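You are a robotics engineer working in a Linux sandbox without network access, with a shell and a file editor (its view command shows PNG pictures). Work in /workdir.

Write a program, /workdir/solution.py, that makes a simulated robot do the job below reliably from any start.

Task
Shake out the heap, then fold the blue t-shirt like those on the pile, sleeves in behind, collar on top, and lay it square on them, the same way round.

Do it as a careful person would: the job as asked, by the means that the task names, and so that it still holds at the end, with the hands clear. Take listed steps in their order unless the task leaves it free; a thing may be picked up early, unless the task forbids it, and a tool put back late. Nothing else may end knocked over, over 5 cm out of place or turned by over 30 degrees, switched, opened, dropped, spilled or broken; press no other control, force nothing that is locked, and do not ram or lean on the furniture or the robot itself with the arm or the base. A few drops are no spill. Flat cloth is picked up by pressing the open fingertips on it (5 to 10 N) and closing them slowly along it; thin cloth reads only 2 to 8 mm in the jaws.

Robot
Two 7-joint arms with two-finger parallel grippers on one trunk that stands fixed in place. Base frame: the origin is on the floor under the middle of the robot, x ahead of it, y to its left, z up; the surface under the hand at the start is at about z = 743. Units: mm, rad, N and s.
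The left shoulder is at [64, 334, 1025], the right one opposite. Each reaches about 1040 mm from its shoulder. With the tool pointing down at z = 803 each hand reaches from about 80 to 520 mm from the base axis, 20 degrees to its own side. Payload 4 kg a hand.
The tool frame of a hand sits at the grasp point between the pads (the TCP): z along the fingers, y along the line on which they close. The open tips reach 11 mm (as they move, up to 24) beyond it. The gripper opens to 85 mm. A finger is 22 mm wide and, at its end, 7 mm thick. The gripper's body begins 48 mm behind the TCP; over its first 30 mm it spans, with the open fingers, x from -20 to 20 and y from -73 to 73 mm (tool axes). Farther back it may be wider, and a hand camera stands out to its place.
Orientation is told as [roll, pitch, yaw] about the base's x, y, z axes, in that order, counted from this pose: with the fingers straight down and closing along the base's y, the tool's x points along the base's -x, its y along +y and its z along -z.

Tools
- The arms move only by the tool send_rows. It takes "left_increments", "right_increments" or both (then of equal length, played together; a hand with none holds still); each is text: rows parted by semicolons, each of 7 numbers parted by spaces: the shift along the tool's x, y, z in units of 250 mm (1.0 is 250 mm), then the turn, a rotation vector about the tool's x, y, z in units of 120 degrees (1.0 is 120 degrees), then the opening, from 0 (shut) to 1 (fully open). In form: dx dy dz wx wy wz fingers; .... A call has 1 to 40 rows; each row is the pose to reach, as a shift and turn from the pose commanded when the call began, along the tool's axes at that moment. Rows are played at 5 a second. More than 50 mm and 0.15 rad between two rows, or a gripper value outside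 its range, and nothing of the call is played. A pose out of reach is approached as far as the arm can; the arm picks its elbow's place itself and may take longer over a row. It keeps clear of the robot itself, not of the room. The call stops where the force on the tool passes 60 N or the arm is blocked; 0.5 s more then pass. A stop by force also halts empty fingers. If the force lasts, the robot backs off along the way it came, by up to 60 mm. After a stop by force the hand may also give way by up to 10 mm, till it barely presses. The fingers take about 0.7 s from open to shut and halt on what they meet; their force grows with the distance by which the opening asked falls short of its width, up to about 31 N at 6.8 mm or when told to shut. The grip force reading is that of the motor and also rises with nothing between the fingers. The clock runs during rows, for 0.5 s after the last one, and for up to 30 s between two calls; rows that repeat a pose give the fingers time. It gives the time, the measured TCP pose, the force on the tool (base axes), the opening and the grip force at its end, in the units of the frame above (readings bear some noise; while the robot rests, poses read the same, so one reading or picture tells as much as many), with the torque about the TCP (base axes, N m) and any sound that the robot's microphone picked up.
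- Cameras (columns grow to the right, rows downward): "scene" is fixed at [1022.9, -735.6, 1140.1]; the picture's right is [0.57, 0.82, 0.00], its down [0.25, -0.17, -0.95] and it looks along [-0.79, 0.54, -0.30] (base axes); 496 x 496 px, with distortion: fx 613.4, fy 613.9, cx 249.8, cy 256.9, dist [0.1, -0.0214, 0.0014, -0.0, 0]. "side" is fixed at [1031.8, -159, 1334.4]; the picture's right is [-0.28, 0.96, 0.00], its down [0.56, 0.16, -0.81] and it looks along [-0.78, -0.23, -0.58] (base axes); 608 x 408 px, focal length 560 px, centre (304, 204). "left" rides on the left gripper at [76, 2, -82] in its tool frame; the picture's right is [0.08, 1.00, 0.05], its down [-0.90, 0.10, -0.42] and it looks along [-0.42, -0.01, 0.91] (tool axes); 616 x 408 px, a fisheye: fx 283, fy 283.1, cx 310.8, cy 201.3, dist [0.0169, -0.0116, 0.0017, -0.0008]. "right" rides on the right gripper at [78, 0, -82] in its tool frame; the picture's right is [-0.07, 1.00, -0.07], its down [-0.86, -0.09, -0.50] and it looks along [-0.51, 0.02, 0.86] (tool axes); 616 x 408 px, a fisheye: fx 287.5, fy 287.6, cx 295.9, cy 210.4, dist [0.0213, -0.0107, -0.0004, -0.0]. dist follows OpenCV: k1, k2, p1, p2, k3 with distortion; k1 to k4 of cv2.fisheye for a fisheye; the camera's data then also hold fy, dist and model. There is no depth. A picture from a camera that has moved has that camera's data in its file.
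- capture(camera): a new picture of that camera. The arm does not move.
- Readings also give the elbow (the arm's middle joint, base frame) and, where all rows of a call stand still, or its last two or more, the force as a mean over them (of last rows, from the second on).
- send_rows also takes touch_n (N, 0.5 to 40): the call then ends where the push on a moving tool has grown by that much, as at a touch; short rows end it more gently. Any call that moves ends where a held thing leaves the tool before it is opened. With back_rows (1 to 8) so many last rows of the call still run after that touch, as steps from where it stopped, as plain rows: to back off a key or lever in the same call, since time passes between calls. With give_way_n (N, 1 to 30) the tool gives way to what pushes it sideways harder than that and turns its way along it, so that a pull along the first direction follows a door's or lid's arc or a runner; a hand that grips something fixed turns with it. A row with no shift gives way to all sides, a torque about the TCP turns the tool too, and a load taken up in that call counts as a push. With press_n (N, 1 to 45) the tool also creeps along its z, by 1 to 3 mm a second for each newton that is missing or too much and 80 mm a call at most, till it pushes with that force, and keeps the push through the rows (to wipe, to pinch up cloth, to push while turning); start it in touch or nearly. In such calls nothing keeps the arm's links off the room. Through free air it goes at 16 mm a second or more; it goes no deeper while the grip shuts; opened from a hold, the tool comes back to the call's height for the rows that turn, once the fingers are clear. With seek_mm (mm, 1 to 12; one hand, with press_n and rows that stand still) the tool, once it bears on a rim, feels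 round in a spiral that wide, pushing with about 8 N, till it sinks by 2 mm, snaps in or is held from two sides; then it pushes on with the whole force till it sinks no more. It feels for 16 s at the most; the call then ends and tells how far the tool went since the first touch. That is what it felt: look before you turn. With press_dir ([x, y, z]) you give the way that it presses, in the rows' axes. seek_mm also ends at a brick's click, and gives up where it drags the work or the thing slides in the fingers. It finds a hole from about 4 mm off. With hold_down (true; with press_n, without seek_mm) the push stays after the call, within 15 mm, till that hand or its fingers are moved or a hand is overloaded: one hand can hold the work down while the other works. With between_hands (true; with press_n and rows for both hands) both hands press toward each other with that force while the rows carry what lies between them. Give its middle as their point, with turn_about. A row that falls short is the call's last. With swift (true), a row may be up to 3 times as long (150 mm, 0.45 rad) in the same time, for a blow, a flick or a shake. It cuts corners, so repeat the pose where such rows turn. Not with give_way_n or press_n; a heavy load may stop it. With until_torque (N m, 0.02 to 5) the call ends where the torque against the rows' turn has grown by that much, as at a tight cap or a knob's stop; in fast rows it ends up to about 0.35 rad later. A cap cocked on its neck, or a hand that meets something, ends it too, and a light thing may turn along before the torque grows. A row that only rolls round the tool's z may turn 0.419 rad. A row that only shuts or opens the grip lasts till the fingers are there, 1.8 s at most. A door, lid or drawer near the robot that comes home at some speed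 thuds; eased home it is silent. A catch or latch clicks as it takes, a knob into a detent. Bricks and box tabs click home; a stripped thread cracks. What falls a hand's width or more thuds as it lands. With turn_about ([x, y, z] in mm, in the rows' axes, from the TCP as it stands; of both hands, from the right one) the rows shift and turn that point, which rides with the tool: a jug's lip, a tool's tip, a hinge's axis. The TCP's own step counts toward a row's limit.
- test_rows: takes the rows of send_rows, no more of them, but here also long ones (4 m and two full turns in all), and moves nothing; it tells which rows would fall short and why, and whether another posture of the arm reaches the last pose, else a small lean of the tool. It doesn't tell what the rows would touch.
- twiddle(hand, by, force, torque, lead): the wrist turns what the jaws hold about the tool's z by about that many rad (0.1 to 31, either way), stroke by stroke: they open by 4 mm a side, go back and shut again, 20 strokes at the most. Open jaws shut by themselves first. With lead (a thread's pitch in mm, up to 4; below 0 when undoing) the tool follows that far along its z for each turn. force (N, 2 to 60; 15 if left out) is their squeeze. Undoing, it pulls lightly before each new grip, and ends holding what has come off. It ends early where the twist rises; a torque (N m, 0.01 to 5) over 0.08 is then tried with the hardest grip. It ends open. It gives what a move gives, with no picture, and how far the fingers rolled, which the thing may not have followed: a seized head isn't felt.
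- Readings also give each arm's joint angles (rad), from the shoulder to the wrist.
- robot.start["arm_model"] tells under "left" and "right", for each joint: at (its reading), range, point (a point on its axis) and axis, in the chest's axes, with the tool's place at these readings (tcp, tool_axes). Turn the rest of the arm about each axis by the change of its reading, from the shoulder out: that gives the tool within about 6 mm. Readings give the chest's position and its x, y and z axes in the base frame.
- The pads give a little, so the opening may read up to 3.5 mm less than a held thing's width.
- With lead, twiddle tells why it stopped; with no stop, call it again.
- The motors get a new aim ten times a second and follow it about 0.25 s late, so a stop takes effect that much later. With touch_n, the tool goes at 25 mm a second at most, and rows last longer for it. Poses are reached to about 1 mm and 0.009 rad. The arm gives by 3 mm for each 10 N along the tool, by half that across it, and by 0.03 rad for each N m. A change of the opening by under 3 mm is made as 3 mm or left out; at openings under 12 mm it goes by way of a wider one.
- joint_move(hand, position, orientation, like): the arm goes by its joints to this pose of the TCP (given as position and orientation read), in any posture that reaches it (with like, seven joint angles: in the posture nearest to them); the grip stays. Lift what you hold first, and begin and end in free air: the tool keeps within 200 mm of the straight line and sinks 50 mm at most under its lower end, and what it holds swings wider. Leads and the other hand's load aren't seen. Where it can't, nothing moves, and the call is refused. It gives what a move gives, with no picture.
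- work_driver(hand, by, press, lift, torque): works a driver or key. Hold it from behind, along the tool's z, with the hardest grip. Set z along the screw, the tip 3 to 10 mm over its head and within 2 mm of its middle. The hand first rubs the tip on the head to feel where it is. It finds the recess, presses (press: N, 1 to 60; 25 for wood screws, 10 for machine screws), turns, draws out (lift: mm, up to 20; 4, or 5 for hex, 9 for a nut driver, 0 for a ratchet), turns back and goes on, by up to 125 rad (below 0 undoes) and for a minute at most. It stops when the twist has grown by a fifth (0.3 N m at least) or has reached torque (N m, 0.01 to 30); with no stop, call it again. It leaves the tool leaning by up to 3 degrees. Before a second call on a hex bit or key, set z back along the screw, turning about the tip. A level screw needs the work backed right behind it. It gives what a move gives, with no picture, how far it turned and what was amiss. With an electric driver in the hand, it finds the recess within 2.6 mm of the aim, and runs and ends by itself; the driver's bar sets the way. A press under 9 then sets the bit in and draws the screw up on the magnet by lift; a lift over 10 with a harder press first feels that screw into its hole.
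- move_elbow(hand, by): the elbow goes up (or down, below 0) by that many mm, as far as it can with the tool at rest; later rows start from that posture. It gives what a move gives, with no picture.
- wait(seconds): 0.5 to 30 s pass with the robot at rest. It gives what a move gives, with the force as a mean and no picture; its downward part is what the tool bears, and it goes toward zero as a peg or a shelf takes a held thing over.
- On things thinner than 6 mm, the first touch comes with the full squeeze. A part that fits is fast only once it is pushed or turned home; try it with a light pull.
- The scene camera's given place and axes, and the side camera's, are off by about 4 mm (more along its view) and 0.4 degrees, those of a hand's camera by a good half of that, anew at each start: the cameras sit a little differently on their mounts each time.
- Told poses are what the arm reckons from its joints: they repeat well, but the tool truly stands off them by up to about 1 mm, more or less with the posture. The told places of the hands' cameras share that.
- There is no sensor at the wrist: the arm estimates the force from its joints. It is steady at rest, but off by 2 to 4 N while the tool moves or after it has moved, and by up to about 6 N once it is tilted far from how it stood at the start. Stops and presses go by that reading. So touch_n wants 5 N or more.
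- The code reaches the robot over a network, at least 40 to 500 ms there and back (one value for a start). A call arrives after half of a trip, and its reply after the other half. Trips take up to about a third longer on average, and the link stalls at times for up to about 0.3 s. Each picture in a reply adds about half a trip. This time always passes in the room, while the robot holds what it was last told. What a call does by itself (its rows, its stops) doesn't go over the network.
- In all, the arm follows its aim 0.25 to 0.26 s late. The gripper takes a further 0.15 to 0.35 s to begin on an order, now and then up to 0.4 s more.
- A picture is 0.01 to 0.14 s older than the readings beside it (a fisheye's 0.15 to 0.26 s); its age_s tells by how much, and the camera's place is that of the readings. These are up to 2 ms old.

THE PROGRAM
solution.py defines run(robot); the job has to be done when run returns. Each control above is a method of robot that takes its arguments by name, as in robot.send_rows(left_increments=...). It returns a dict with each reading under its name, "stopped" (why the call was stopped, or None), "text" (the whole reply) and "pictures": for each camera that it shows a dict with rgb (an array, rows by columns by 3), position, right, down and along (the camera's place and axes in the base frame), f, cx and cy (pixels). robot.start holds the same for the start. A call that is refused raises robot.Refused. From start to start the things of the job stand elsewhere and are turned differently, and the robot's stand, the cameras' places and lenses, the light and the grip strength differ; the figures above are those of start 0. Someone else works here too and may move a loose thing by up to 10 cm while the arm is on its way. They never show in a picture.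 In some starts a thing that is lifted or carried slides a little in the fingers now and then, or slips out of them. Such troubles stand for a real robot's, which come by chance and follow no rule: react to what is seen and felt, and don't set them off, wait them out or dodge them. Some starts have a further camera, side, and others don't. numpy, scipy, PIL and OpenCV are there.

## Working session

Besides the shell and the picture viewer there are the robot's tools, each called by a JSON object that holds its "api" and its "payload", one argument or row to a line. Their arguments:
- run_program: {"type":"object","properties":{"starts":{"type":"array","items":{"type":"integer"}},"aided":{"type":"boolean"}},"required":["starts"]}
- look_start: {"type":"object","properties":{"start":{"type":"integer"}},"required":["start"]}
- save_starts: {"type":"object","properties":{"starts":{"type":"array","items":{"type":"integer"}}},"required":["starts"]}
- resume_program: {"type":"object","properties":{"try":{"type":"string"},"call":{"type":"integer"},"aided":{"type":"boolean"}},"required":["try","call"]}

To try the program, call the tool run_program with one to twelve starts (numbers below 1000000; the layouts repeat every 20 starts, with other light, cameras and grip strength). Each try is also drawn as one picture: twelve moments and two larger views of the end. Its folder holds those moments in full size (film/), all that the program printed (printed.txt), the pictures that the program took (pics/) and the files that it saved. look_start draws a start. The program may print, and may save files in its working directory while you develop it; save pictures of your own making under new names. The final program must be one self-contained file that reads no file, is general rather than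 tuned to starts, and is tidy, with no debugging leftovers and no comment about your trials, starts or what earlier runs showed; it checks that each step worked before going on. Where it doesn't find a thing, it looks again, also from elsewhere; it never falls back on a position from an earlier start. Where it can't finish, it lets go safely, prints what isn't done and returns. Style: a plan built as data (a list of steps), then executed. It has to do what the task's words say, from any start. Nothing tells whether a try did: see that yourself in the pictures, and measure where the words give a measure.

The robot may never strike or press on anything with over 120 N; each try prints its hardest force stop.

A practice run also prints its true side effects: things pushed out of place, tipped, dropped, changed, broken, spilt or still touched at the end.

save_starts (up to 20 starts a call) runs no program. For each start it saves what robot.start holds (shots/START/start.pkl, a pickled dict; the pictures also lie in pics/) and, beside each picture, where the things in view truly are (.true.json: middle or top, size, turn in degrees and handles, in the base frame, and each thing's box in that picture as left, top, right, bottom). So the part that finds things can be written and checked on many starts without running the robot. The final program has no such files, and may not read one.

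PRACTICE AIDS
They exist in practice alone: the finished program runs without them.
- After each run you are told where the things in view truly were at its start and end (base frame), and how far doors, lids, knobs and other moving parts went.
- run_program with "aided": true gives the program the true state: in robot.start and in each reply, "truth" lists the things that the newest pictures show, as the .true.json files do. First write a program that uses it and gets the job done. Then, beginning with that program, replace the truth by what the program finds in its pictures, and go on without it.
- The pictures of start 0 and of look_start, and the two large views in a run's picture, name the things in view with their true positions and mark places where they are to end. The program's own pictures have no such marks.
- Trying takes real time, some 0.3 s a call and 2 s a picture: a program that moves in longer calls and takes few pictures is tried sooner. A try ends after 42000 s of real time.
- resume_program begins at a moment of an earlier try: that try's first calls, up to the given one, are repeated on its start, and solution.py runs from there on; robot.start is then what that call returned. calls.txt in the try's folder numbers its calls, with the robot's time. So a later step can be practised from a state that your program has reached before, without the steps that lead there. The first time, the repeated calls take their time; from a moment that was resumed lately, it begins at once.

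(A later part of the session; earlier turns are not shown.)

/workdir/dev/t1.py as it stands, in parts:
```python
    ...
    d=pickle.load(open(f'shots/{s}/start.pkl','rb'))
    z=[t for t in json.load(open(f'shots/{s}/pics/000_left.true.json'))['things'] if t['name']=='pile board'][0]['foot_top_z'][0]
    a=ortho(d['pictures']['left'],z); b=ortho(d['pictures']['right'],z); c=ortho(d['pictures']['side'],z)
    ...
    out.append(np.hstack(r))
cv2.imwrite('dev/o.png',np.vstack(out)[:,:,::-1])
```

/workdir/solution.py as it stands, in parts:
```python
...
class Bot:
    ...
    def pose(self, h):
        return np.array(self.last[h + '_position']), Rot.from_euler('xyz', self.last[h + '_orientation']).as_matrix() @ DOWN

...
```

{"api": "run_program", "payload": {
  "starts": [0],
  "aided": true
}}

```text
start 0: the program ran to its end; ended at 21 s after 15 calls; force stops 0; side effects: kite tee is still touched; picture: runs/004_start0/film.png
truly, at the start (base frame, mm): blue t-shirt middle [583.0, -373.0, 770.0], its own corners (two of the hem, then the upper outer ends) [[632.0, -416.0, 744.0], [644.0, -325.0, 744.0], [629.0, -288.0, 744.0], [587.0, -466.0, 744.0]], the middle of its top edge [503.0, -310.0, 744.0], 20% lying open; folded blue t-shirt middle [521.0, -49.0, 782.0], turned -111.0 degrees; folded blue t-shirt middle [527.0, -47.0, 761.0], turned -113.0 degrees; pile board middle [525.0, -48.0, 747.0], turned -112.0 degrees
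truly, at the end (base frame, mm): blue t-shirt middle [552.0, -398.0, 1258.0], its own corners (two of the hem, then the upper outer ends) [[601.0, -360.0, 1240.0], [567.0, -366.0, 1310.0], [586.0, -339.0, 1241.0], [636.0, -384.0, 1082.0]], the middle of its top edge [495.0, -337.0, 1173.0], 14% lying open; folded blue t-shirt middle [521.0, -49.0, 782.0], turned -111.0 degrees
n_corners': [[633.0, -420.0, 744.0], [651.0, -322.0, 746.0], [634.0, -295.0, 745.0], [586.0, -466.0, 744.0]], 'lies_open': 0.2, 'neck': [505.0, -306.0, 745.0]}]
lift           t=14.6 real=111 l:[399.9, 150.3, 1150.1] F[0.7, -1.4, -1.5] w85.2 g0.0 r:[499.5, -401.3, 1046.2] F[-1.7, 0.8, -0.8] w10.0 g30.8 
snap 4 side  real=114 [{'name': 'blue t-shirt', 'centre': [509.0, -404.0, 936.0], 'corners': [[442.0, -311.0, 884.0], [460.0, -460.0, 1000.0], [596.0, -448.0, 798.0], [564.0, -334.0, 946.0]], 'top_z': 1062.0, 'own_corners': [[576.0, -397.0, 887.0], [551.0, -377.0, 965.0], [553.0, -342.0, 929.0], [548.0, -436.0, 744.0]], 'lies_open': 0.14, 'neck': [443.0, -317.0, 876.0]}]
lift           t=17.2 real=140 l:[400.0, 150.3, 1150.1] F[-0.6, -2.3, -0.3] w85.2 g0.1 r:[501.7, -400.8, 1349.1] F[0.4, 1.0, -0.2] w10.0 g31.0 
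snap 5 left  real=143 [{'name': 'blue t-shirt', 'centre': [551.0, -398.0, 1258.0], 'corners': [[496.0, -329.0, 1181.0], [487.0, -446.0, 1298.0], [658.0, -388.0, 1116.0], [655.0, -367.0, 1166.0]], 'top_z': 1377.0, 'own_corners': [[602.0, -361.0, 1241.0], [567.0, -367.0, 1310.0], [587.0, -339.0, 1242.0], [635.0, -384.0, 1083.0]], 'lies_open': 0.14, 'neck': [493.0, -336.0, 1175.0]}]
snap 6 scene  real=147 [{'name': 'blue t-shirt', 'centre': [552.0, -398.0, 1258.0], 'corners': [[469.0, -397.0, 1310.0], [573.0, -462.0, 1240.0], [656.0, -365.0, 1161.0], [506.0, -329.0, 1183.0]], 'top_z': 1377.0, 'own_corners': [[601.0, -360.0, 1241.0], [566.0, -366.0, 1310.0], [585.0, -338.0, 1240.0], [634.0, -381.0, 1082.0]], 'lies_open': 0.14, 'neck': [494.0, -338.0, 1173.0]}]
snap 7 right  real=151 [{'name': 'blue t-shirt', 'centre': [552.0, -397.0, 1258.0], 'corners': [[497.0, -329.0, 1180.0], [487.0, -446.0, 1297.0], [660.0, -386.0, 1117.0], [656.0, -363.0, 1166.0]], 'top_z': 1377.0, 'own_corners': [[601.0, -360.0, 1241.0], [567.0, -366.0, 1310.0], [586.0, -338.0, 1241.0], [640.0, -385.0, 1082.0]], 'lies_open': 0.14, 'neck': [494.0, -336.0, 1174.0]}]
wait           t=20.7 real=178 l:[399.9, 150.3, 1150.1] F[-0.6, -2.2, -0.3] w85.2 g0.1 r:[501.7, -400.8, 1349.0] F[0.2, 1.3, 0.0] w10.0 g30.5 
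snap 8 left  real=180 [{'name': 'blue t-shirt', 'centre': [552.0, -398.0, 1258.0], 'corners': [[469.0, -397.0, 1310.0], [572.0, -462.0, 1240.0], [657.0, -367.0, 1161.0], [507.0, -328.0, 1183.0]], 'top_z': 1376.0, 'own_corners': [[601.0, -360.0, 1240.0], [567.0, -366.0, 1310.0], [586.0, -339.0, 1241.0], [636.0, -384.0, 1082.0]], 'lies_open': 0.14, 'neck': [495.0, -337.0, 1173.0]}]
```

```bash
cd /workdir; ls -R runs/004_start0 | head -80; cut -c1-260 runs/004_start0/printed.txt; cut -c1-200 runs/004_start0/calls.txt
```

```text
runs/004_start0:
calls.txt
film
film.png
pics
printed.txt
solution.py

runs/004_start0/film:
00_0s.png
01_0s.png
02_5s.png
03_5s.png
04_12s.png
05_12s.png
06_17s.png
07_17s.png
08_18s.png
09_18s.png
10_21s.png
11_21s.png

runs/004_start0/pics:
000_left.json
000_left.png
000_right.json
000_right.png
000_scene.json
000_scene.png
000_side.json
000_side.png
002_right.json
002_right.png
006_side.json
006_side.png
009_side.json
009_side.png
011_side.json
011_side.png
014_left.json
014_left.png
015_scene.json
015_scene.png
016_right.json
016_right.png
018_left.json
018_left.png
move           t=3.6 real=2 l:[399.7, 150.6, 1150.8] F[-0.5, -2.8, -1.5] w85.2 g0.0 r:[583.3, -372.0, 949.8] F[-1.6, -0.4, -1.3] w85.2 g0.0 
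clock: 3.6
left_position: [399.7, 150.6, 1150.8]
left_orientation: [0.006, 1.115, 1.775]
left_force: [-0.5, -2.8, -1.5]
left_torque: [-0.13, -0.54, -0.01]
left_gripper_width: 85.2
left_grasp_force: 0.0
left_joint angles: [-0.063, 0.061, 0.274, 2.039, -1.124, 1.464, 2.105]
left_elbow: [87.1, 336.9, 1444.9]
right_position: [583.3, -372.0, 949.8]
right_orientation: [-0.002, 0.002, -0.004]
right_force: [-1.6, -0.4, -1.3]
right_torque: [-0.04, -0.23, -0.01]
right_gripper_width: 85.2
right_grasp_force: 0.0
right_joint angles: [0.248, 0.625, 0.574, 1.377, -0.34, 1.239, -2.794]
right_elbow: [303.1, -275.1, 1364.0]
left joints allow a turn about the tool's z of: [0.873, -5.061]
right joints allow a turn about the tool's z of: [0.698, -6.283]
chest position: [0.1, 0.1, 1024.9]
chest axes: [[1.0, 0.0001, 0.0], [-0.0001, 1.0, 0.0], [0.0, 0.0, 1.0]] ['stopped', 'text', 'clock', 'left_position', 'left_orientation', 'left_force', 'left_torque', 'left_gripper_width', 'left_grasp_force', 'left_joint angles', 'left_elbow', 'right_position',
snap 1 right  real=3 [{'name': 'blue t-shirt', 'centre': [583.0, -373.0, 770.0], 'corners': [[499.0, -279.0, 750.0], [535.0, -460.0, 780.0], [630.0, -483.0, 755.0], [646.0, -280.0, 753.0]], 'top_z': 816.0, 'own_corners': [[632.0, -416.0, 744.0], [644.0, -325.0
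move           t=5.2 real=5 l:[400.2, 150.0, 1150.1] F[-0.8, -2.0, -0.6] w85.2 g0.1 r:[583.0, -373.8, 830.2] F[-0.7, 0.3, -1.2] w59.2 g0.0 
touch          t=8.7 real=33 l:[399.8, 150.3, 1150.1] F[1.0, -1.4, -1.2] w85.2 g0.1 r:[583.7, -373.2, 776.8] F[-1.1, 0.4, 2.0] w59.6 g0.3 stopped in row 14 (right hand): the force on the tool changed by as much as was asked; the commanded pose now lies on the 
snap 2 side  real=35 [{'name': 'blue t-shirt', 'centre': [585.0, -372.0, 760.0], 'corners': [[491.0, -291.0, 744.0], [553.0, -471.0, 749.0], [631.0, -482.0, 755.0], [649.0, -281.0, 752.0]], 'top_z': 804.0, 'own_corners': [[633.0, -416.0, 744.0], [653.0, -324.0
close          t=12.2 real=80 l:[399.7, 150.4, 1150.1] F[0.9, -1.3, -1.1] w85.2 g0.0 r:[584.3, -371.8, 780.3] F[-1.3, 1.3, 5.9] w10.8 g30.6 
snap 3 side  real=83 [{'name': 'blue t-shirt', 'centre': [585.0, -373.0, 760.0], 'corners': [[495.0, -287.0, 744.0], [533.0, -453.0, 751.0], [630.0, -483.0, 756.0], [646.0, -288.0, 752.0]], 'top_z': 800.0, 'own_corners': [[633.0, -420.0, 744.0], [651.0, -322.0
lift           t=14.6 real=111 l:[399.9, 150.3, 1150.1] F[0.7, -1.4, -1.5] w85.2 g0.0 r:[499.5, -401.3, 1046.2] F[-1.7, 0.8, -0.8] w10.0 g30.8 
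snap 4 side  real=114 [{'name': 'blue t-shirt', 'centre': [509.0, -404.0, 936.0], 'corners': [[442.0, -311.0, 884.0], [460.0, -460.0, 1000.0], [596.0, -448.0, 798.0], [564.0, -334.0, 946.0]], 'top_z': 1062.0, 'own_corners': [[576.0, -397.0, 887.0], [551.0, -37
lift           t=17.2 real=140 l:[400.0, 150.3, 1150.1] F[-0.6, -2.3, -0.3] w85.2 g0.1 r:[501.7, -400.8, 1349.1] F[0.4, 1.0, -0.2] w10.0 g31.0 
snap 5 left  real=143 [{'name': 'blue t-shirt', 'centre': [551.0, -398.0, 1258.0], 'corners': [[496.0, -329.0, 1181.0], [487.0, -446.0, 1298.0], [658.0, -388.0, 1116.0], [655.0, -367.0, 1166.0]], 'top_z': 1377.0, 'own_corners': [[602.0, -361.0, 1241.0], [567.0
snap 6 scene  real=147 [{'name': 'blue t-shirt', 'centre': [552.0, -398.0, 1258.0], 'corners': [[469.0, -397.0, 1310.0], [573.0, -462.0, 1240.0], [656.0, -365.0, 1161.0], [506.0, -329.0, 1183.0]], 'top_z': 1377.0, 'own_corners': [[601.0, -360.0, 1241.0], [566.
snap 7 right  real=151 [{'name': 'blue t-shirt', 'centre': [552.0, -397.0, 1258.0], 'corners': [[497.0, -329.0, 1180.0], [487.0, -446.0, 1297.0], [660.0, -386.0, 1117.0], [656.0, -363.0, 1166.0]], 'top_z': 1377.0, 'own_corners': [[601.0, -360.0, 1241.0], [567.
wait           t=20.7 real=178 l:[399.9, 150.3, 1150.1] F[-0.6, -2.2, -0.3] w85.2 g0.1 r:[501.7, -400.8, 1349.0] F[0.2, 1.3, 0.0] w10.0 g30.5 
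snap 8 left  real=180 [{'name': 'blue t-shirt', 'centre': [552.0, -398.0, 1258.0], 'corners': [[469.0, -397.0, 1310.0], [572.0, -462.0, 1240.0], [657.0, -367.0, 1161.0], [507.0, -328.0, 1183.0]], 'top_z': 1376.0, 'own_corners': [[601.0, -360.0, 1240.0], [567.0
1 3.6 s send_rows
2 3.8 s capture
3 5.2 s send_rows
4 8.7 s send_rows
5 8.9 s capture
6 12.2 s send_rows
7 12.4 s capture
8 14.6 s send_rows
9 14.8 s capture
10 17.2 s send_rows
11 17.4 s capture
12 17.7 s capture
13 17.9 s capture
14 20.7 s wait
15 20.9 s capture
```

View /workdir/runs/004_start0/film.png

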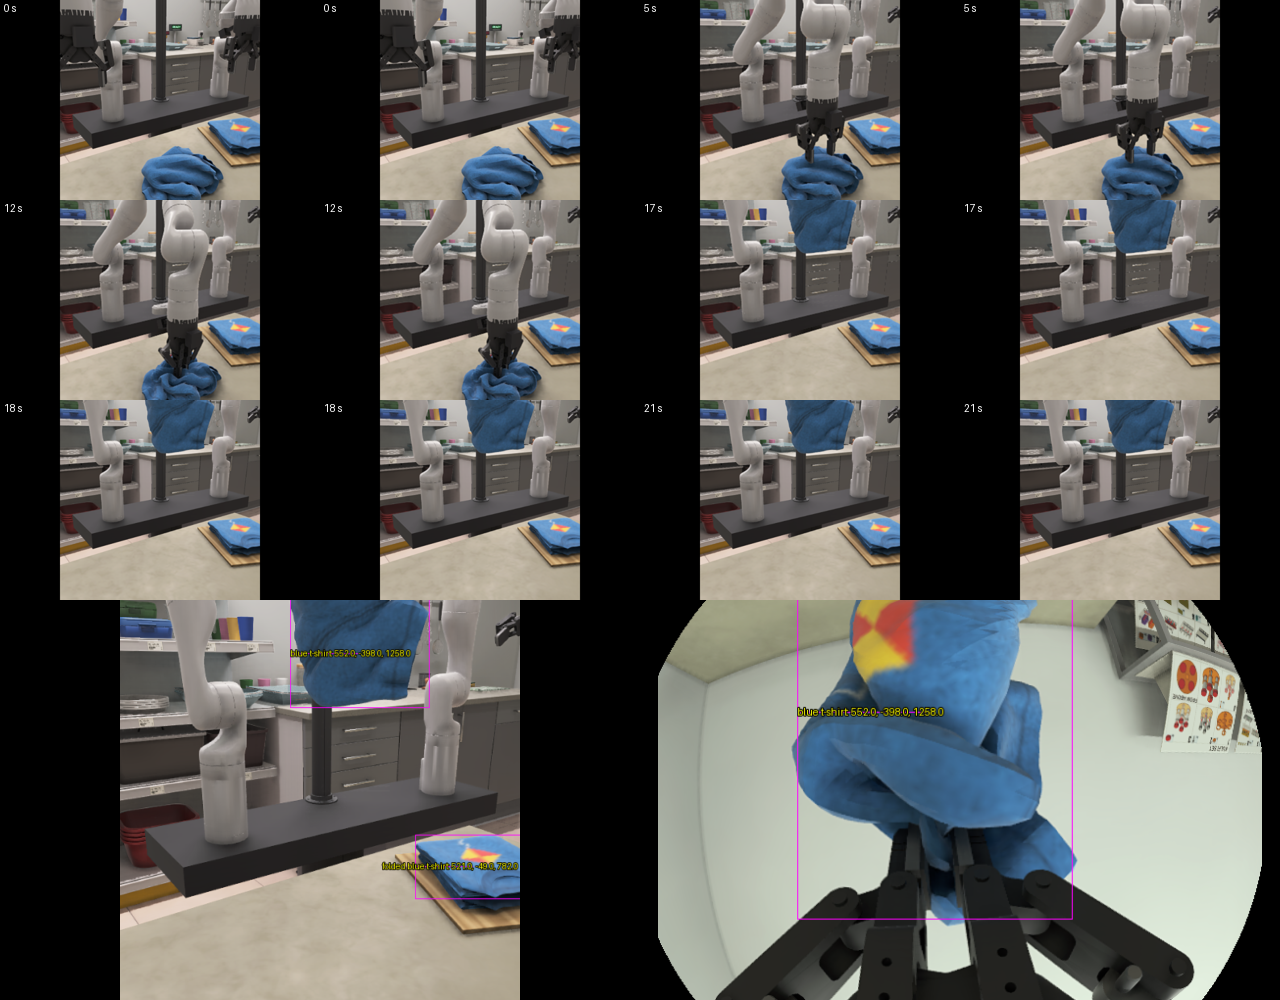

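```bash
cd /workdir && cat > dev/mont.py <<'E'
import sys, cv2, numpy as np, glob, os
def mont(files, out, cols=3, w=616, h=408):
    ims=[]
    for f in files:
        im=cv2.imread(f) if isinstance(f,str) else f
        s=min(w/im.shape[1],h/im.shape[0]); im=cv2.resize(im,None,fx=s,fy=s,interpolation=cv2.INTER_AREA if s<1 else cv2.INTER_CUBIC)[:h,:w]
        c=np.zeros((h,w,3),np.uint8); c[:im.shape[0],:im.shape[1]]=im
        if isinstance(f,str): cv2.putText(c,os.path.basename(f)[:-4],(3,14),0,0.5,(0,0,255),1)
        ims.append(c)
    while len(ims)%cols: ims.append(ims[0]*0)
    cv2.imwrite(out,np.vstack([np.hstack(ims[i:i+cols]) for i in range(0,len(ims),cols)]))
if __name__=='__main__':
    cols,w,h=map(int,sys.argv[1:4]); mont(sys.argv[4:],'dev/o.png',cols,w,h)
E
python3 dev/mont.py 2 616 408 runs/004_start0/pics/{002_right,009_side,011_side,018_left}.png; python3 -c "import mujoco; print(mujoco.__version__)"; lscpu | head -20
```

```text
3.10.0bash: lscpu: command not found
```

View /workdir/dev/o.png

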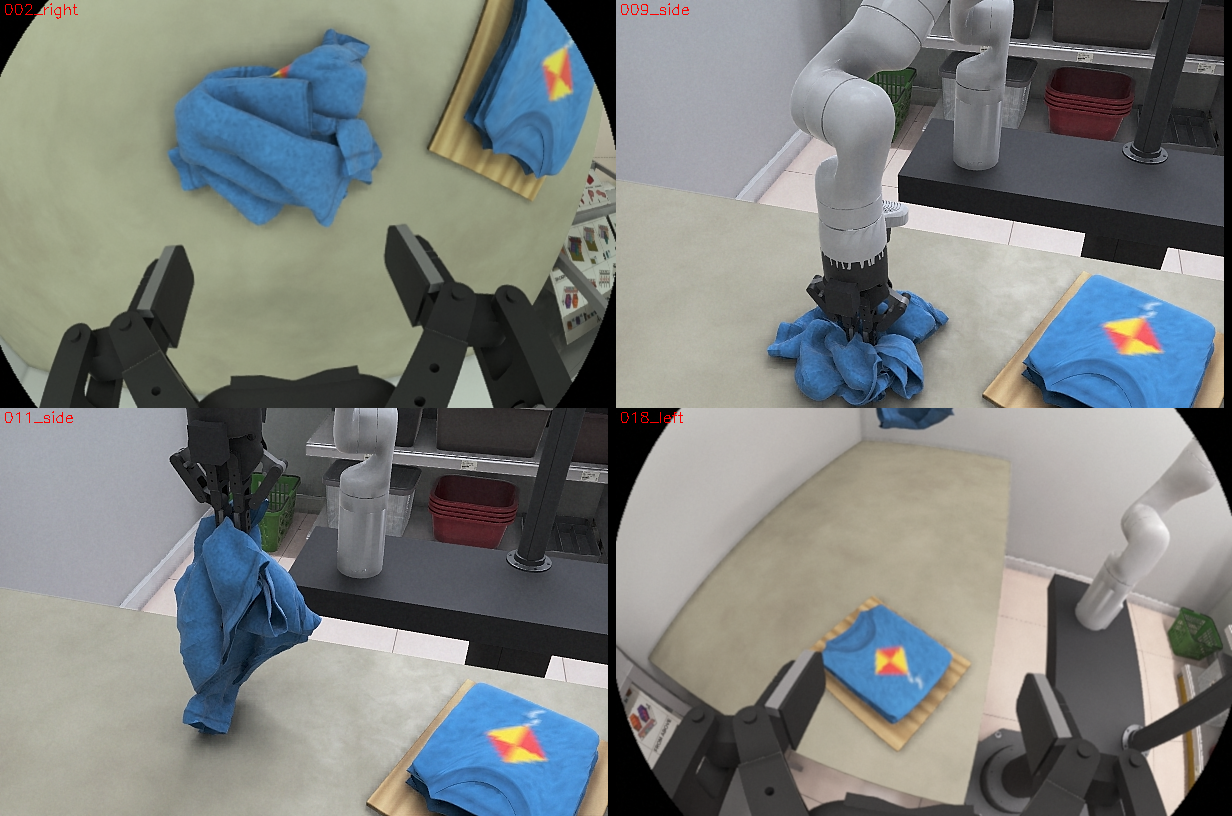

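```bash
cd /workdir && cat > dev/base.py <<'E'
import time, pickle
from collections import namedtuple
import cv2
import numpy as np
from scipy import ndimage
from scipy.spatial.transform import Rotation as Rot

HANDS = ('left', 'right')
DOWN = np.diag([-1.0, 1.0, -1.0])
UP = np.array([0.0, 0.0, 1.0])
UPPER_ARM, FOREARM, WRIST = 420.8, 314.4, 309.5
FULL = 85.0
CELL = 2.0
MAP_X, MAP_Y = np.meshgrid(np.arange(1150, 150, -CELL), np.arange(350, -1250, -CELL), indexing='ij')

Pose = namedtuple('Pose', 'p lean turn gap')


def unit(v):
    v = np.asarray(v, float)
    return v / (np.linalg.norm(v) + 1e-12)

def heading(a):
    return np.array([np.cos(a), np.sin(a)])

def angle(v):
    return float(np.arctan2(v[1], v[0]))

def wrap(a, period=2 * np.pi):
    return (a + period / 2) % period - period / 2

def across(v):
    return np.array([-v[1], v[0]])

def at(xy, z):
    return np.array([xy[0], xy[1], z], float)

def tip_reach(gap):
    return 24 - 57 * (1 - np.sqrt(1 - ((gap / 2 - 6) / 57) ** 2))

def axes(lean, turn):
    swing = Rot.from_rotvec([lean[1], -lean[0], 0])
    return (swing * Rot.from_euler('z', turn + np.pi)).as_matrix() @ DOWN

def blend(a, b, s):
    return Pose(*(u + (v - u) * s for u, v in zip(a, b)))

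def to_cell(xy):
    xy = np.asarray(xy, float)
    return np.stack([MAP_Y[0, 0] - xy[..., 1], MAP_X[0, 0] - xy[..., 0]], -1) / CELL

def to_world(cr):
    cr = np.asarray(cr, float)
    return np.stack([MAP_X[0, 0] - cr[..., 1] * CELL, MAP_Y[0, 0] - cr[..., 0] * CELL], -1)

def points(mask):
    return np.column_stack([MAP_X[mask], MAP_Y[mask]])

def project(cam, pts):
    p = np.asarray(pts, float) - cam['position']
    x, y, z = p @ cam['right'], p @ cam['down'], p @ cam['along']
    k = cam['dist']
    r = np.hypot(x, y) + 1e-9
    t = np.arctan2(r, z)
    t2 = t * t
    d = t * (1 + t2 * (k[0] + t2 * (k[1] + t2 * (k[2] + t2 * k[3])))) / r
    u, v = cam['f'] * x * d + cam['cx'], cam['fy'] * y * d + cam['cy']
    h, w = cam['rgb'].shape[:2]
    return u, v, (t < 1.0) & (u > 2) & (u < w - 3) & (v > 2) & (v < h - 3)


class Arms:
    def __init__(self, robot, shoulders=None):
        self.robot = robot
        self.last = robot.start
        self.shoulder = {'left': np.array([62, 332, 1025.]), 'right': np.array([62, -332, 1025.])}
        self.pose = {}
        for h in HANDS:
            self.sync(h, self.last[h + '_gripper_width'] if self.last[h + '_grasp_force'] < 5 else 0)
        self.t0 = time.time()

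    def measured(self, h):
        return np.array(self.last[h + '_position']), Rot.from_euler('xyz', self.last[h + '_orientation']).as_matrix() @ DOWN

    def bearing(self, h, p):
        return angle(np.asarray(p)[:2] - self.shoulder[h][:2])

    def sync(self, h, gap):
        p, R = self.measured(h)
        lean = unit(R[:2, 2]) * np.arccos(np.clip(-R[2, 2], -1, 1))
        flat = Rot.from_rotvec([-lean[1], lean[0], 0]).apply(R[:, 0])
        near = self.pose[h].turn if h in self.pose else self.bearing(h, p) + self.last[h + '_joint angles'][6] * (-1 if h == 'left' else 1)
        self.pose[h] = Pose(p, lean, near + wrap(angle(flat) - near), min(gap, FULL))

    def reaches(self, h, p, lean, stretch=722.0, bend=1.9):
        z = axes(lean, 0)[:, 2]
        w = p - WRIST * z - self.shoulder[h]
        d = np.linalg.norm(w)
        if not 270 < d < stretch:
            return False
        a = np.arccos((FOREARM ** 2 + d * d - UPPER_ARM ** 2) / (2 * FOREARM * d))
        w = w / d
        fore = w * np.cos(a) - unit(UP - w * w[2]) * np.sin(a)
        return np.arccos(fore @ z) < bend

    def easy(self, h, p, roll=0.0, gap=None, least=0.0, turn=None):
        p = np.asarray(p, float)
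        b = self.bearing(h, p)
        for tilt in np.arange(least, 2.0, 0.02):
            if self.reaches(h, p, heading(b) * tilt, 712):
                break
        else:
            print('out of reach', h, p)
            tilt = np.arccos(-unit(p - self.shoulder[h])[2])
        return Pose(p, heading(b) * tilt, b + roll if turn is None else turn, self.pose[h].gap if gap is None else gap)

    def log(self, tag=''):
        r = self.last
        print(f"{tag:8s} t={r['clock']:.1f} real={time.time()-self.t0:.0f}", *[f"{h[0]}:{np.round(r[h+'_position']).astype(int).tolist()} F{r[h+'_force']} w{r[h+'_gripper_width']}" for h in HANDS], (r['stopped'] or '')[:130], flush=True)

    def play(self, paths, tag='play', **options):
        n = max(len(p) for p in paths.values())
        for first in range(0, n, 40):
            texts = {}
            for h, path in paths.items():
                p0, R0 = self.measured(h)
                rows = []
                for i in range(first, min(n, first + 40)):
                    q = path[min(i, len(path) - 1)]
                    shift = R0.T @ (q.p - p0) / 250
                    turn = Rot.from_matrix(R0.T @ axes(q.lean, q.turn)).as_rotvec() / np.radians(120)
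                    rows.append(' '.join(f'{v:.5f}' for v in (*shift, *turn, np.clip(q.gap / FULL, 0, 1))))
                self.pose[h] = q
                texts[h + '_increments'] = '; '.join(rows)
            self.last = self.robot.send_rows(**texts, **options)
            self.log(tag)
            for h in paths:
                err = np.linalg.norm(self.measured(h)[0] - self.pose[h].p)
                if self.last['stopped'] or err > 8:
                    if err > 8: print('   off by', h, round(err), self.last[h + '_joint angles'])
                    self.sync(h, self.pose[h].gap)
            if self.last['stopped']:
                break
        return self.last

    def move(self, goals, step=44.0, rest=0, tag='move', **options):
        goals = {h: [g] if isinstance(g, Pose) else g for h, g in goals.items()}
        paths = {h: [self.pose[h]] for h in goals}
        for k in range(max(len(g) for g in goals.values())):
            legs = {h: (paths[h][-1], g[min(k, len(g) - 1)]) for h, g in goals.items()}
            n = max(max(np.linalg.norm(b.p - a.p) / step, (np.linalg.norm(b.lean - a.lean) + abs(b.turn - a.turn)) / 0.2, 1) for a, b in legs.values())
            n = int(np.ceil(n))
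            while True:
                new = {h: [blend(a, b, i / n) for i in range(n + 1)] for h, (a, b) in legs.items()}
                worst = max(Rot.from_matrix(axes(a.lean, a.turn).T @ axes(b.lean, b.turn)).magnitude() for q in new.values() for a, b in zip(q, q[1:]))
                if worst < 0.135:
                    break
                n += 1
            for h in goals:
                paths[h] += new[h][1:]
        return self.play({h: p[1:] + p[-1:] * rest for h, p in paths.items()}, tag, **options)


class Eyes:
    def __init__(self, arms):
        self.arms = arms
        self.n = 0

    def shot(self, h):
        r = self.arms.robot.capture(camera=h)
        cam = dict(r['pictures'][h])
        if h in HANDS:
            cam['tool'] = self.arms.measured(h)
            cam['gap'] = self.arms.last[h + '_gripper_width']
        self.truth = ([t for t in r.get('truth', []) if t['name'] == 'blue t-shirt'] or [None])[0]
        cam['truth'] = r.get('truth')
        return cam


def flatten(cam, z):
    grid = np.stack([MAP_X, MAP_Y, np.full(MAP_X.shape, z)], -1)
    u, v, seen = project(cam, grid)
    p, R = cam['tool']
    eye, ray = (cam['position'] - p) @ R, (grid - cam['position']) @ R
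    for face in (14, -14):
        s = (face - eye[0]) / np.minimum(ray[..., 0], -1e-6)
        y, depth = np.abs(eye[1] + s * ray[..., 1]), eye[2] + s * ray[..., 2]
        outer = cam['gap'] / 2 + 16 + np.clip(-5 - depth, 0, 45)
        seen &= ~((s < 1) & (depth < tip_reach(cam['gap']) + 4) & (y < outer) & ((y > cam['gap'] / 2 - 5) | (depth < -22)))
    rgb = cv2.remap(cam['rgb'], u.astype('f4'), v.astype('f4'), cv2.INTER_LINEAR)
    steep = (cam['position'][2] - z) / np.linalg.norm(grid - cam['position'], axis=-1)
    return rgb, seen, steep


def mosaic(cams, z):
    total, weight = np.zeros(MAP_X.shape + (3,)), np.zeros(MAP_X.shape)
    for cam in cams:
        rgb, seen, steep = flatten(cam, z)
        rgb = rgb.astype(float) + 6
        sample = rgb[seen & (MAP_X > 380) & (MAP_X < 1000) & (MAP_Y < 50) & (MAP_Y > -1100)]
        hue = np.log(sample[:, 2] / sample[:, 0])
        table = np.median(sample[hue < np.percentile(hue, 25) + 0.25], 0)
        w = seen * steep ** 24
        total += rgb / table * w[..., None]
        weight += w
    return np.where(weight[..., None] > 0, total / np.maximum(weight, 1e-300)[..., None], 1.0), weight > 0


def cloth_mask(colour):
    blue = np.log(colour[..., 2] / colour[..., 0]) > 0.55
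    return ndimage.binary_fill_holes(ndimage.binary_opening(blue, iterations=1))
E
cat > dev/e2.py <<'E'
class Job:
    def __init__(self, robot):
        self.arms = Arms(robot); self.eyes = Eyes(self.arms); self.robot = robot
        self.table = 743.0
        self.k = 0

    def survey(self, spots=((450, -450), (450, -800), (680, -550))):
        a = self.arms
        cams = []
        for s in spots:
            p = at(s, self.table + 370)
            p[:2] -= heading(a.bearing('right', p)) * 55
            a.move({'right': a.easy('right', p, gap=FULL, least=0.25)}, rest=1, tag='look')
            cams.append(self.eyes.shot('right'))
        col, seen = mosaic(cams, self.table + 6)
        m = cloth_mask(col)
        lab, n = ndimage.label(m & (MAP_X > 220))
        best = None
        for i in range(1, n + 1):
            P = points(lab == i)
            if np.linalg.norm(P.mean(0) - self.pile) > 130 and (best is None or len(P) > best.sum()):
                best = lab == i
        self.k += 1
        im = np.clip(col * 150, 0, 255).astype('u1') * seen[..., None].astype('u1')
        t = self.eyes.truth
        if t:
            print('truth', t['own_corners'], t['neck'], t['lies_open'], t['top_z'])
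            for nm, c in zip(['H', 'h', 's', 'S', 'N'], t['own_corners'] + [t['neck']]):
                q = tuple(int(v) for v in to_cell(c[:2])); cv2.circle(im, q, 2, (255, 0, 0), -1); cv2.putText(im, nm, q, 0, 0.5, (255, 0, 0))
        cv2.imwrite(f'map{self.k:02d}.png', im[..., ::-1])
        pickle.dump((cams, self.table), open(f'map{self.k:02d}.pkl', 'wb'))
        return best

    def pinch(self, h, xy, close, gap=50.0, clear=70):
        a = self.arms
        b = a.bearing(h, xy)
        turn = b + wrap(angle(close) + np.pi / 2 - b, np.pi)
        for tilt in np.arange(0, 1.06, 0.02):
            lean = heading(turn) * tilt
            p = at(xy, self.table + 11 * np.sin(tilt)) - axes(lean, turn)[:, 2] * tip_reach(gap)
            if a.reaches(h, p, lean) and a.reaches(h, p + UP * clear, lean):
                break
        q = Pose(p, lean, turn, gap)
        a.move({h: q._replace(p=p + UP * clear)}, tag='over')
        a.move({h: q._replace(p=p + UP * 8)}, step=25, tag='down')
        n = 6
        a.play({h: [a.pose[h]] * 2 + [a.pose[h]._replace(gap=gap * (1 - (i + 1) / n)) for i in range(n)]}, tag='pinch', press_n=7)
        self.eyes.shot(h)

    def trail(self, height):
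        a = self.arms
        h = 'right'
        q = a.pose[h]
        hang = at([520, -430], self.table + height)
        a.move({h: [q._replace(p=q.p + UP * 100), a.easy(h, hang, least=0.7)]}, tag='lift')
        q = a.pose[h]
        a.play({h: [q._replace(p=q.p + UP * d) for d in (-100, 0, -100, 0, -100, 0, 0)]}, swift=True, tag='shake')
        self.eyes.shot('left')
        t = self.eyes.truth
        if t: print('hang', t['own_corners'], t['neck'])
        end = np.array([480, -960.])
        a.move({h: [a.easy(h, at([520, -450], self.table + height - 130), least=0.7), a.easy(h, at(end, self.table + 70), least=0.2)]}, tag='lay')
        q = a.pose[h]._replace(gap=60)
        a.move({h: [q, q._replace(p=q.p + UP * 100)]}, tag='drop')


def run(robot):
    j = Job(robot); a = j.arms
    T = {t['name']: t for t in robot.start['truth']}
    j.pile = np.array(T['pile board']['centre'][:2])
    print('true table', T['pile board']['foot_top_z'])
    a.move({'left': a.easy('left', [430, 130, 1100], least=1.75)._replace(lean=heading(-1.4) * 1.75, turn=-1.4), 'right': a.easy('right', [480, -720, 800], gap=0)})
    a.move({'right': a.easy('right', [480, -720, 730], gap=0)}, step=4, touch_n=6, tag='touch')
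    print(a.last['text'][:600])
    j.table = a.last['right_position'][2] - 24
    print('table', j.table)
    m = j.survey()
    P = points(m); c = P.mean(0)
    tip = P[np.argmax(np.linalg.norm(P - c, axis=1) - 0.3 * (P[:, 1] - c[1]))]
    for height in (560, 640, 640):
        near = P[np.linalg.norm(P - tip, axis=1) < 45]
        d = unit(near.mean(0) - tip)
        j.pinch('right', tip + d * 20, across(d))
        j.trail(height)
        m = j.survey(((450, -800), (450, -450), (680, -550)))
        P = points(m)
        tip = P[np.argmax(np.linalg.norm(P - [480, -960], axis=1))]
E
cat dev/base.py dev/e2.py > solution.py; cat > dev/fake.py <<'E'
"""Kinematic stand-in for the robot: checks row limits and catches crashes before a real run."""
import pickle, json, numpy as np, sys, os, importlib.util
from scipy.spatial.transform import Rotation as Rot
D=np.diag([-1.,1,-1])
class Fake:
    class Refused(Exception): pass
    def __init__(s,n=0):
        s.start=pickle.load(open(f'/workdir/shots/{n}/start.pkl','rb'))
        s.start['truth']=json.load(open(f'/workdir/shots/{n}/pics/000_left.true.json'))['things']
        s.cur=dict(s.start)
    def send_rows(s,swift=False,touch_n=None,**kw):
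        s.cur=dict(s.cur); s.cur['stopped']=None
        for h in ('left','right'):
            t=kw.get(h+'_increments')
            if not t: continue
            rows=np.array([[float(v) for v in r.split()] for r in t.split(';')]); assert len(rows)<=40
            p0=np.array(s.cur[h+'_position']); R0=Rot.from_euler('xyz',s.cur[h+'_orientation']).as_matrix()@D
            p,R=p0,R0
            for r in rows:
                q=p0+R0@r[:3]*250; Q=R0@Rot.from_rotvec(r[3:6]*np.radians(120)).as_matrix()
                k=3 if swift else 1
                assert np.linalg.norm(q-p)<=50*k and Rot.from_matrix(R.T@Q).magnitude()<=0.15*k,(h,np.linalg.norm(q-p),Rot.from_matrix(R.T@Q).magnitude())
                p,R=q,Q
                if touch_n and p[2]<767: s.cur['stopped']='the force on the tool changed by as much as was asked'; break
            s.cur[h+'_position']=list(p); s.cur[h+'_orientation']=list(Rot.from_matrix(R@D).as_euler('xyz')); s.cur[h+'_gripper_width']=round(max(4,r[6]*85),1)
        s.cur['clock']+=len(rows)*.2+.7
        return s.cur
    def capture(s,camera): return s.cur
    def wait(s,seconds): return s.cur
if __name__=='__main__':
    sp=importlib.util.spec_from_file_location('sol','/workdir/solution.py'); m=importlib.util.module_from_spec(sp); sp.loader.exec_module(m)
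    os.makedirs('/tmp/fk',exist_ok=True); os.chdir('/tmp/fk'); m.run(Fake())
E
python3 dev/fake.py | cut -c1-150 | grep -v '^left\|^right' | head -40
```

```text
true table [743.0, 751.0]
out of reach left [ 430.  130. 1100.]
move     t=4.5 real=0 l:[430, 130, 1100] F[0.0, 0.0, 0.0] w85.0 r:[480, -720, 800] F[0.0, 0.0, 0.0] w4 
touch    t=8.8 real=0 l:[430, 130, 1100] F[0.0, 0.0, 0.0] w85.0 r:[480, -720, 765] F[0.0, 0.0, 0.0] w4 the force on the tool changed by as much as was
   off by right 35 [-0.148, 0.499, 0.621, 1.393, -0.29, 1.34, -2.368]
clock: 0.0
chest positio
table 741.0
look     t=11.9 real=0 l:[430, 130, 1100] F[0.0, 0.0, 0.0] w85.0 r:[397, -434, 1111] F[0.0, 0.0, 0.0] w85.0 
look     t=14.4 real=0 l:[430, 130, 1100] F[0.0, 0.0, 0.0] w85.0 r:[415, -758, 1111] F[0.0, 0.0, 0.0] w85.0 
look     t=16.9 real=0 l:[430, 130, 1100] F[0.0, 0.0, 0.0] w85.0 r:[628, -532, 1111] F[0.0, 0.0, 0.0] w85.0 
truth [[632.0, -416.0, 744.0], [644.0, -325.0, 744.0], [629.0, -288.0, 744.0], [587.0, -466.0, 744.0]] [503.0, -310.0, 744.0] 0.2 816.0
over     t=19.0 real=0 l:[430, 130, 1100] F[0.0, 0.0, 0.0] w85.0 r:[612, -471, 832] F[0.0, 0.0, 0.0] w50.0 
down     t=20.3 real=0 l:[430, 130, 1100] F[0.0, 0.0, 0.0] w85.0 r:[612, -471, 770] F[0.0, 0.0, 0.0] w50.0 
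pinch    t=22.6 real=0 l:[430, 130, 1100] F[0.0, 0.0, 0.0] w85.0 r:[612, -471, 770] F[0.0, 0.0, 0.0] w4 
lift     t=26.1 real=0 l:[430, 130, 1100] F[0.0, 0.0, 0.0] w85.0 r:[520, -430, 1301] F[0.0, 0.0, 0.0] w4 
shake    t=28.2 real=0 l:[430, 130, 1100] F[0.0, 0.0, 0.0] w85.0 r:[520, -430, 1301] F[0.0, 0.0, 0.0] w4 
hang [[632.0, -416.0, 744.0], [644.0, -325.0, 744.0], [629.0, -288.0, 744.0], [587.0, -466.0, 744.0]] [503.0, -310.0, 744.0]
lay      t=32.5 real=0 l:[430, 130, 1100] F[0.0, 0.0, 0.0] w85.0 r:[480, -960, 811] F[0.0, 0.0, 0.0] w4 
drop     t=34.0 real=0 l:[430, 130, 1100] F[0.0, 0.0, 0.0] w85.0 r:[480, -960, 911] F[0.0, 0.0, 0.0] w60.0 
look     t=36.3 real=0 l:[430, 130, 1100] F[0.0, 0.0, 0.0] w85.0 r:[415, -758, 1111] F[0.0, 0.0, 0.0] w85.0 
look     t=38.8 real=0 l:[430, 130, 1100] F[0.0, 0.0, 0.0] w85.0 r:[397, -434, 1111] F[0.0, 0.0, 0.0] w85.0 
look     t=40.9 real=0 l:[430, 130, 1100] F[0.0, 0.0, 0.0] w85.0 r:[628, -532, 1111] F[0.0, 0.0, 0.0] w85.0 
truth [[632.0, -416.0, 744.0], [644.0, -325.0, 744.0], [629.0, -288.0, 744.0], [587.0, -466.0, 744.0]] [503.0, -310.0, 744.0] 0.2 816.0
over     t=44.0 real=1 l:[430, 130, 1100] F[0.0, 0.0, 0.0] w85.0 r:[628, -277, 832] F[0.0, 0.0, 0.0] w50.0 
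down     t=45.3 real=1 l:[430, 130, 1100] F[0.0, 0.0, 0.0] w85.0 r:[628, -277, 770] F[0.0, 0.0, 0.0] w50.0 
pinch    t=47.6 real=1 l:[430, 130, 1100] F[0.0, 0.0, 0.0] w85.0 r:[628, -277, 770] F[0.0, 0.0, 0.0] w4 
lift     t=51.5 real=1 l:[430, 130, 1100] F[0.0, 0.0, 0.0] w85.0 r:[520, -430, 1381] F[0.0, 0.0, 0.0] w4 
shake    t=53.6 real=1 l:[430, 130, 1100] F[0.0, 0.0, 0.0] w85.0 r:[520, -430, 1381] F[0.0, 0.0, 0.0] w4 
hang [[632.0, -416.0, 744.0], [644.0, -325.0, 744.0], [629.0, -288.0, 744.0], [587.0, -466.0, 744.0]] [503.0, -310.0, 744.0]
lay      t=58.1 real=1 l:[430, 130, 1100] F[0.0, 0.0, 0.0] w85.0 r:[480, -960, 811] F[0.0, 0.0, 0.0] w4 
drop     t=59.6 real=1 l:[430, 130, 1100] F[0.0, 0.0, 0.0] w85.0 r:[480, -960, 911] F[0.0, 0.0, 0.0] w60.0 
look     t=61.9 real=1 l:[430, 130, 1100] F[0.0, 0.0, 0.0] w85.0 r:[415, -758, 1111] F[0.0, 0.0, 0.0] w85.0 
look     t=64.4 real=1 l:[430, 130, 1100] F[0.0, 0.0, 0.0] w85.0 r:[397, -434, 1111] F[0.0, 0.0, 0.0] w85.0 
look     t=66.5 real=1 l:[430, 130, 1100] F[0.0, 0.0, 0.0] w85.0 r:[628, -532, 1111] F[0.0, 0.0, 0.0] w85.0 
truth [[632.0, -416.0, 744.0], [644.0, -325.0, 744.0], [629.0, -288.0, 744.0], [587.0, -466.0, 744.0]] [503.0, -310.0, 744.0] 0.2 816.0
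over     t=69.6 real=1 l:[430, 130, 1100] F[0.0, 0.0, 0.0] w85.0 r:[628, -277, 832] F[0.0, 0.0, 0.0] w50.0 
down     t=70.9 real=1 l:[430, 130, 1100] F[0.0, 0.0, 0.0] w85.0 r:[628, -277, 770] F[0.0, 0.0, 0.0] w50.0 
pinch    t=73.2 real=1 l:[430, 130, 1100] F[0.0, 0.0, 0.0] w85.0 r:[628, -277, 770] F[0.0, 0.0, 0.0] w4 
lift     t=77.1 real=1 l:[430, 130, 1100] F[0.0, 0.0, 0.0] w85.0 r:[520, -430, 1381] F[0.0, 0.0, 0.0] w4 
```

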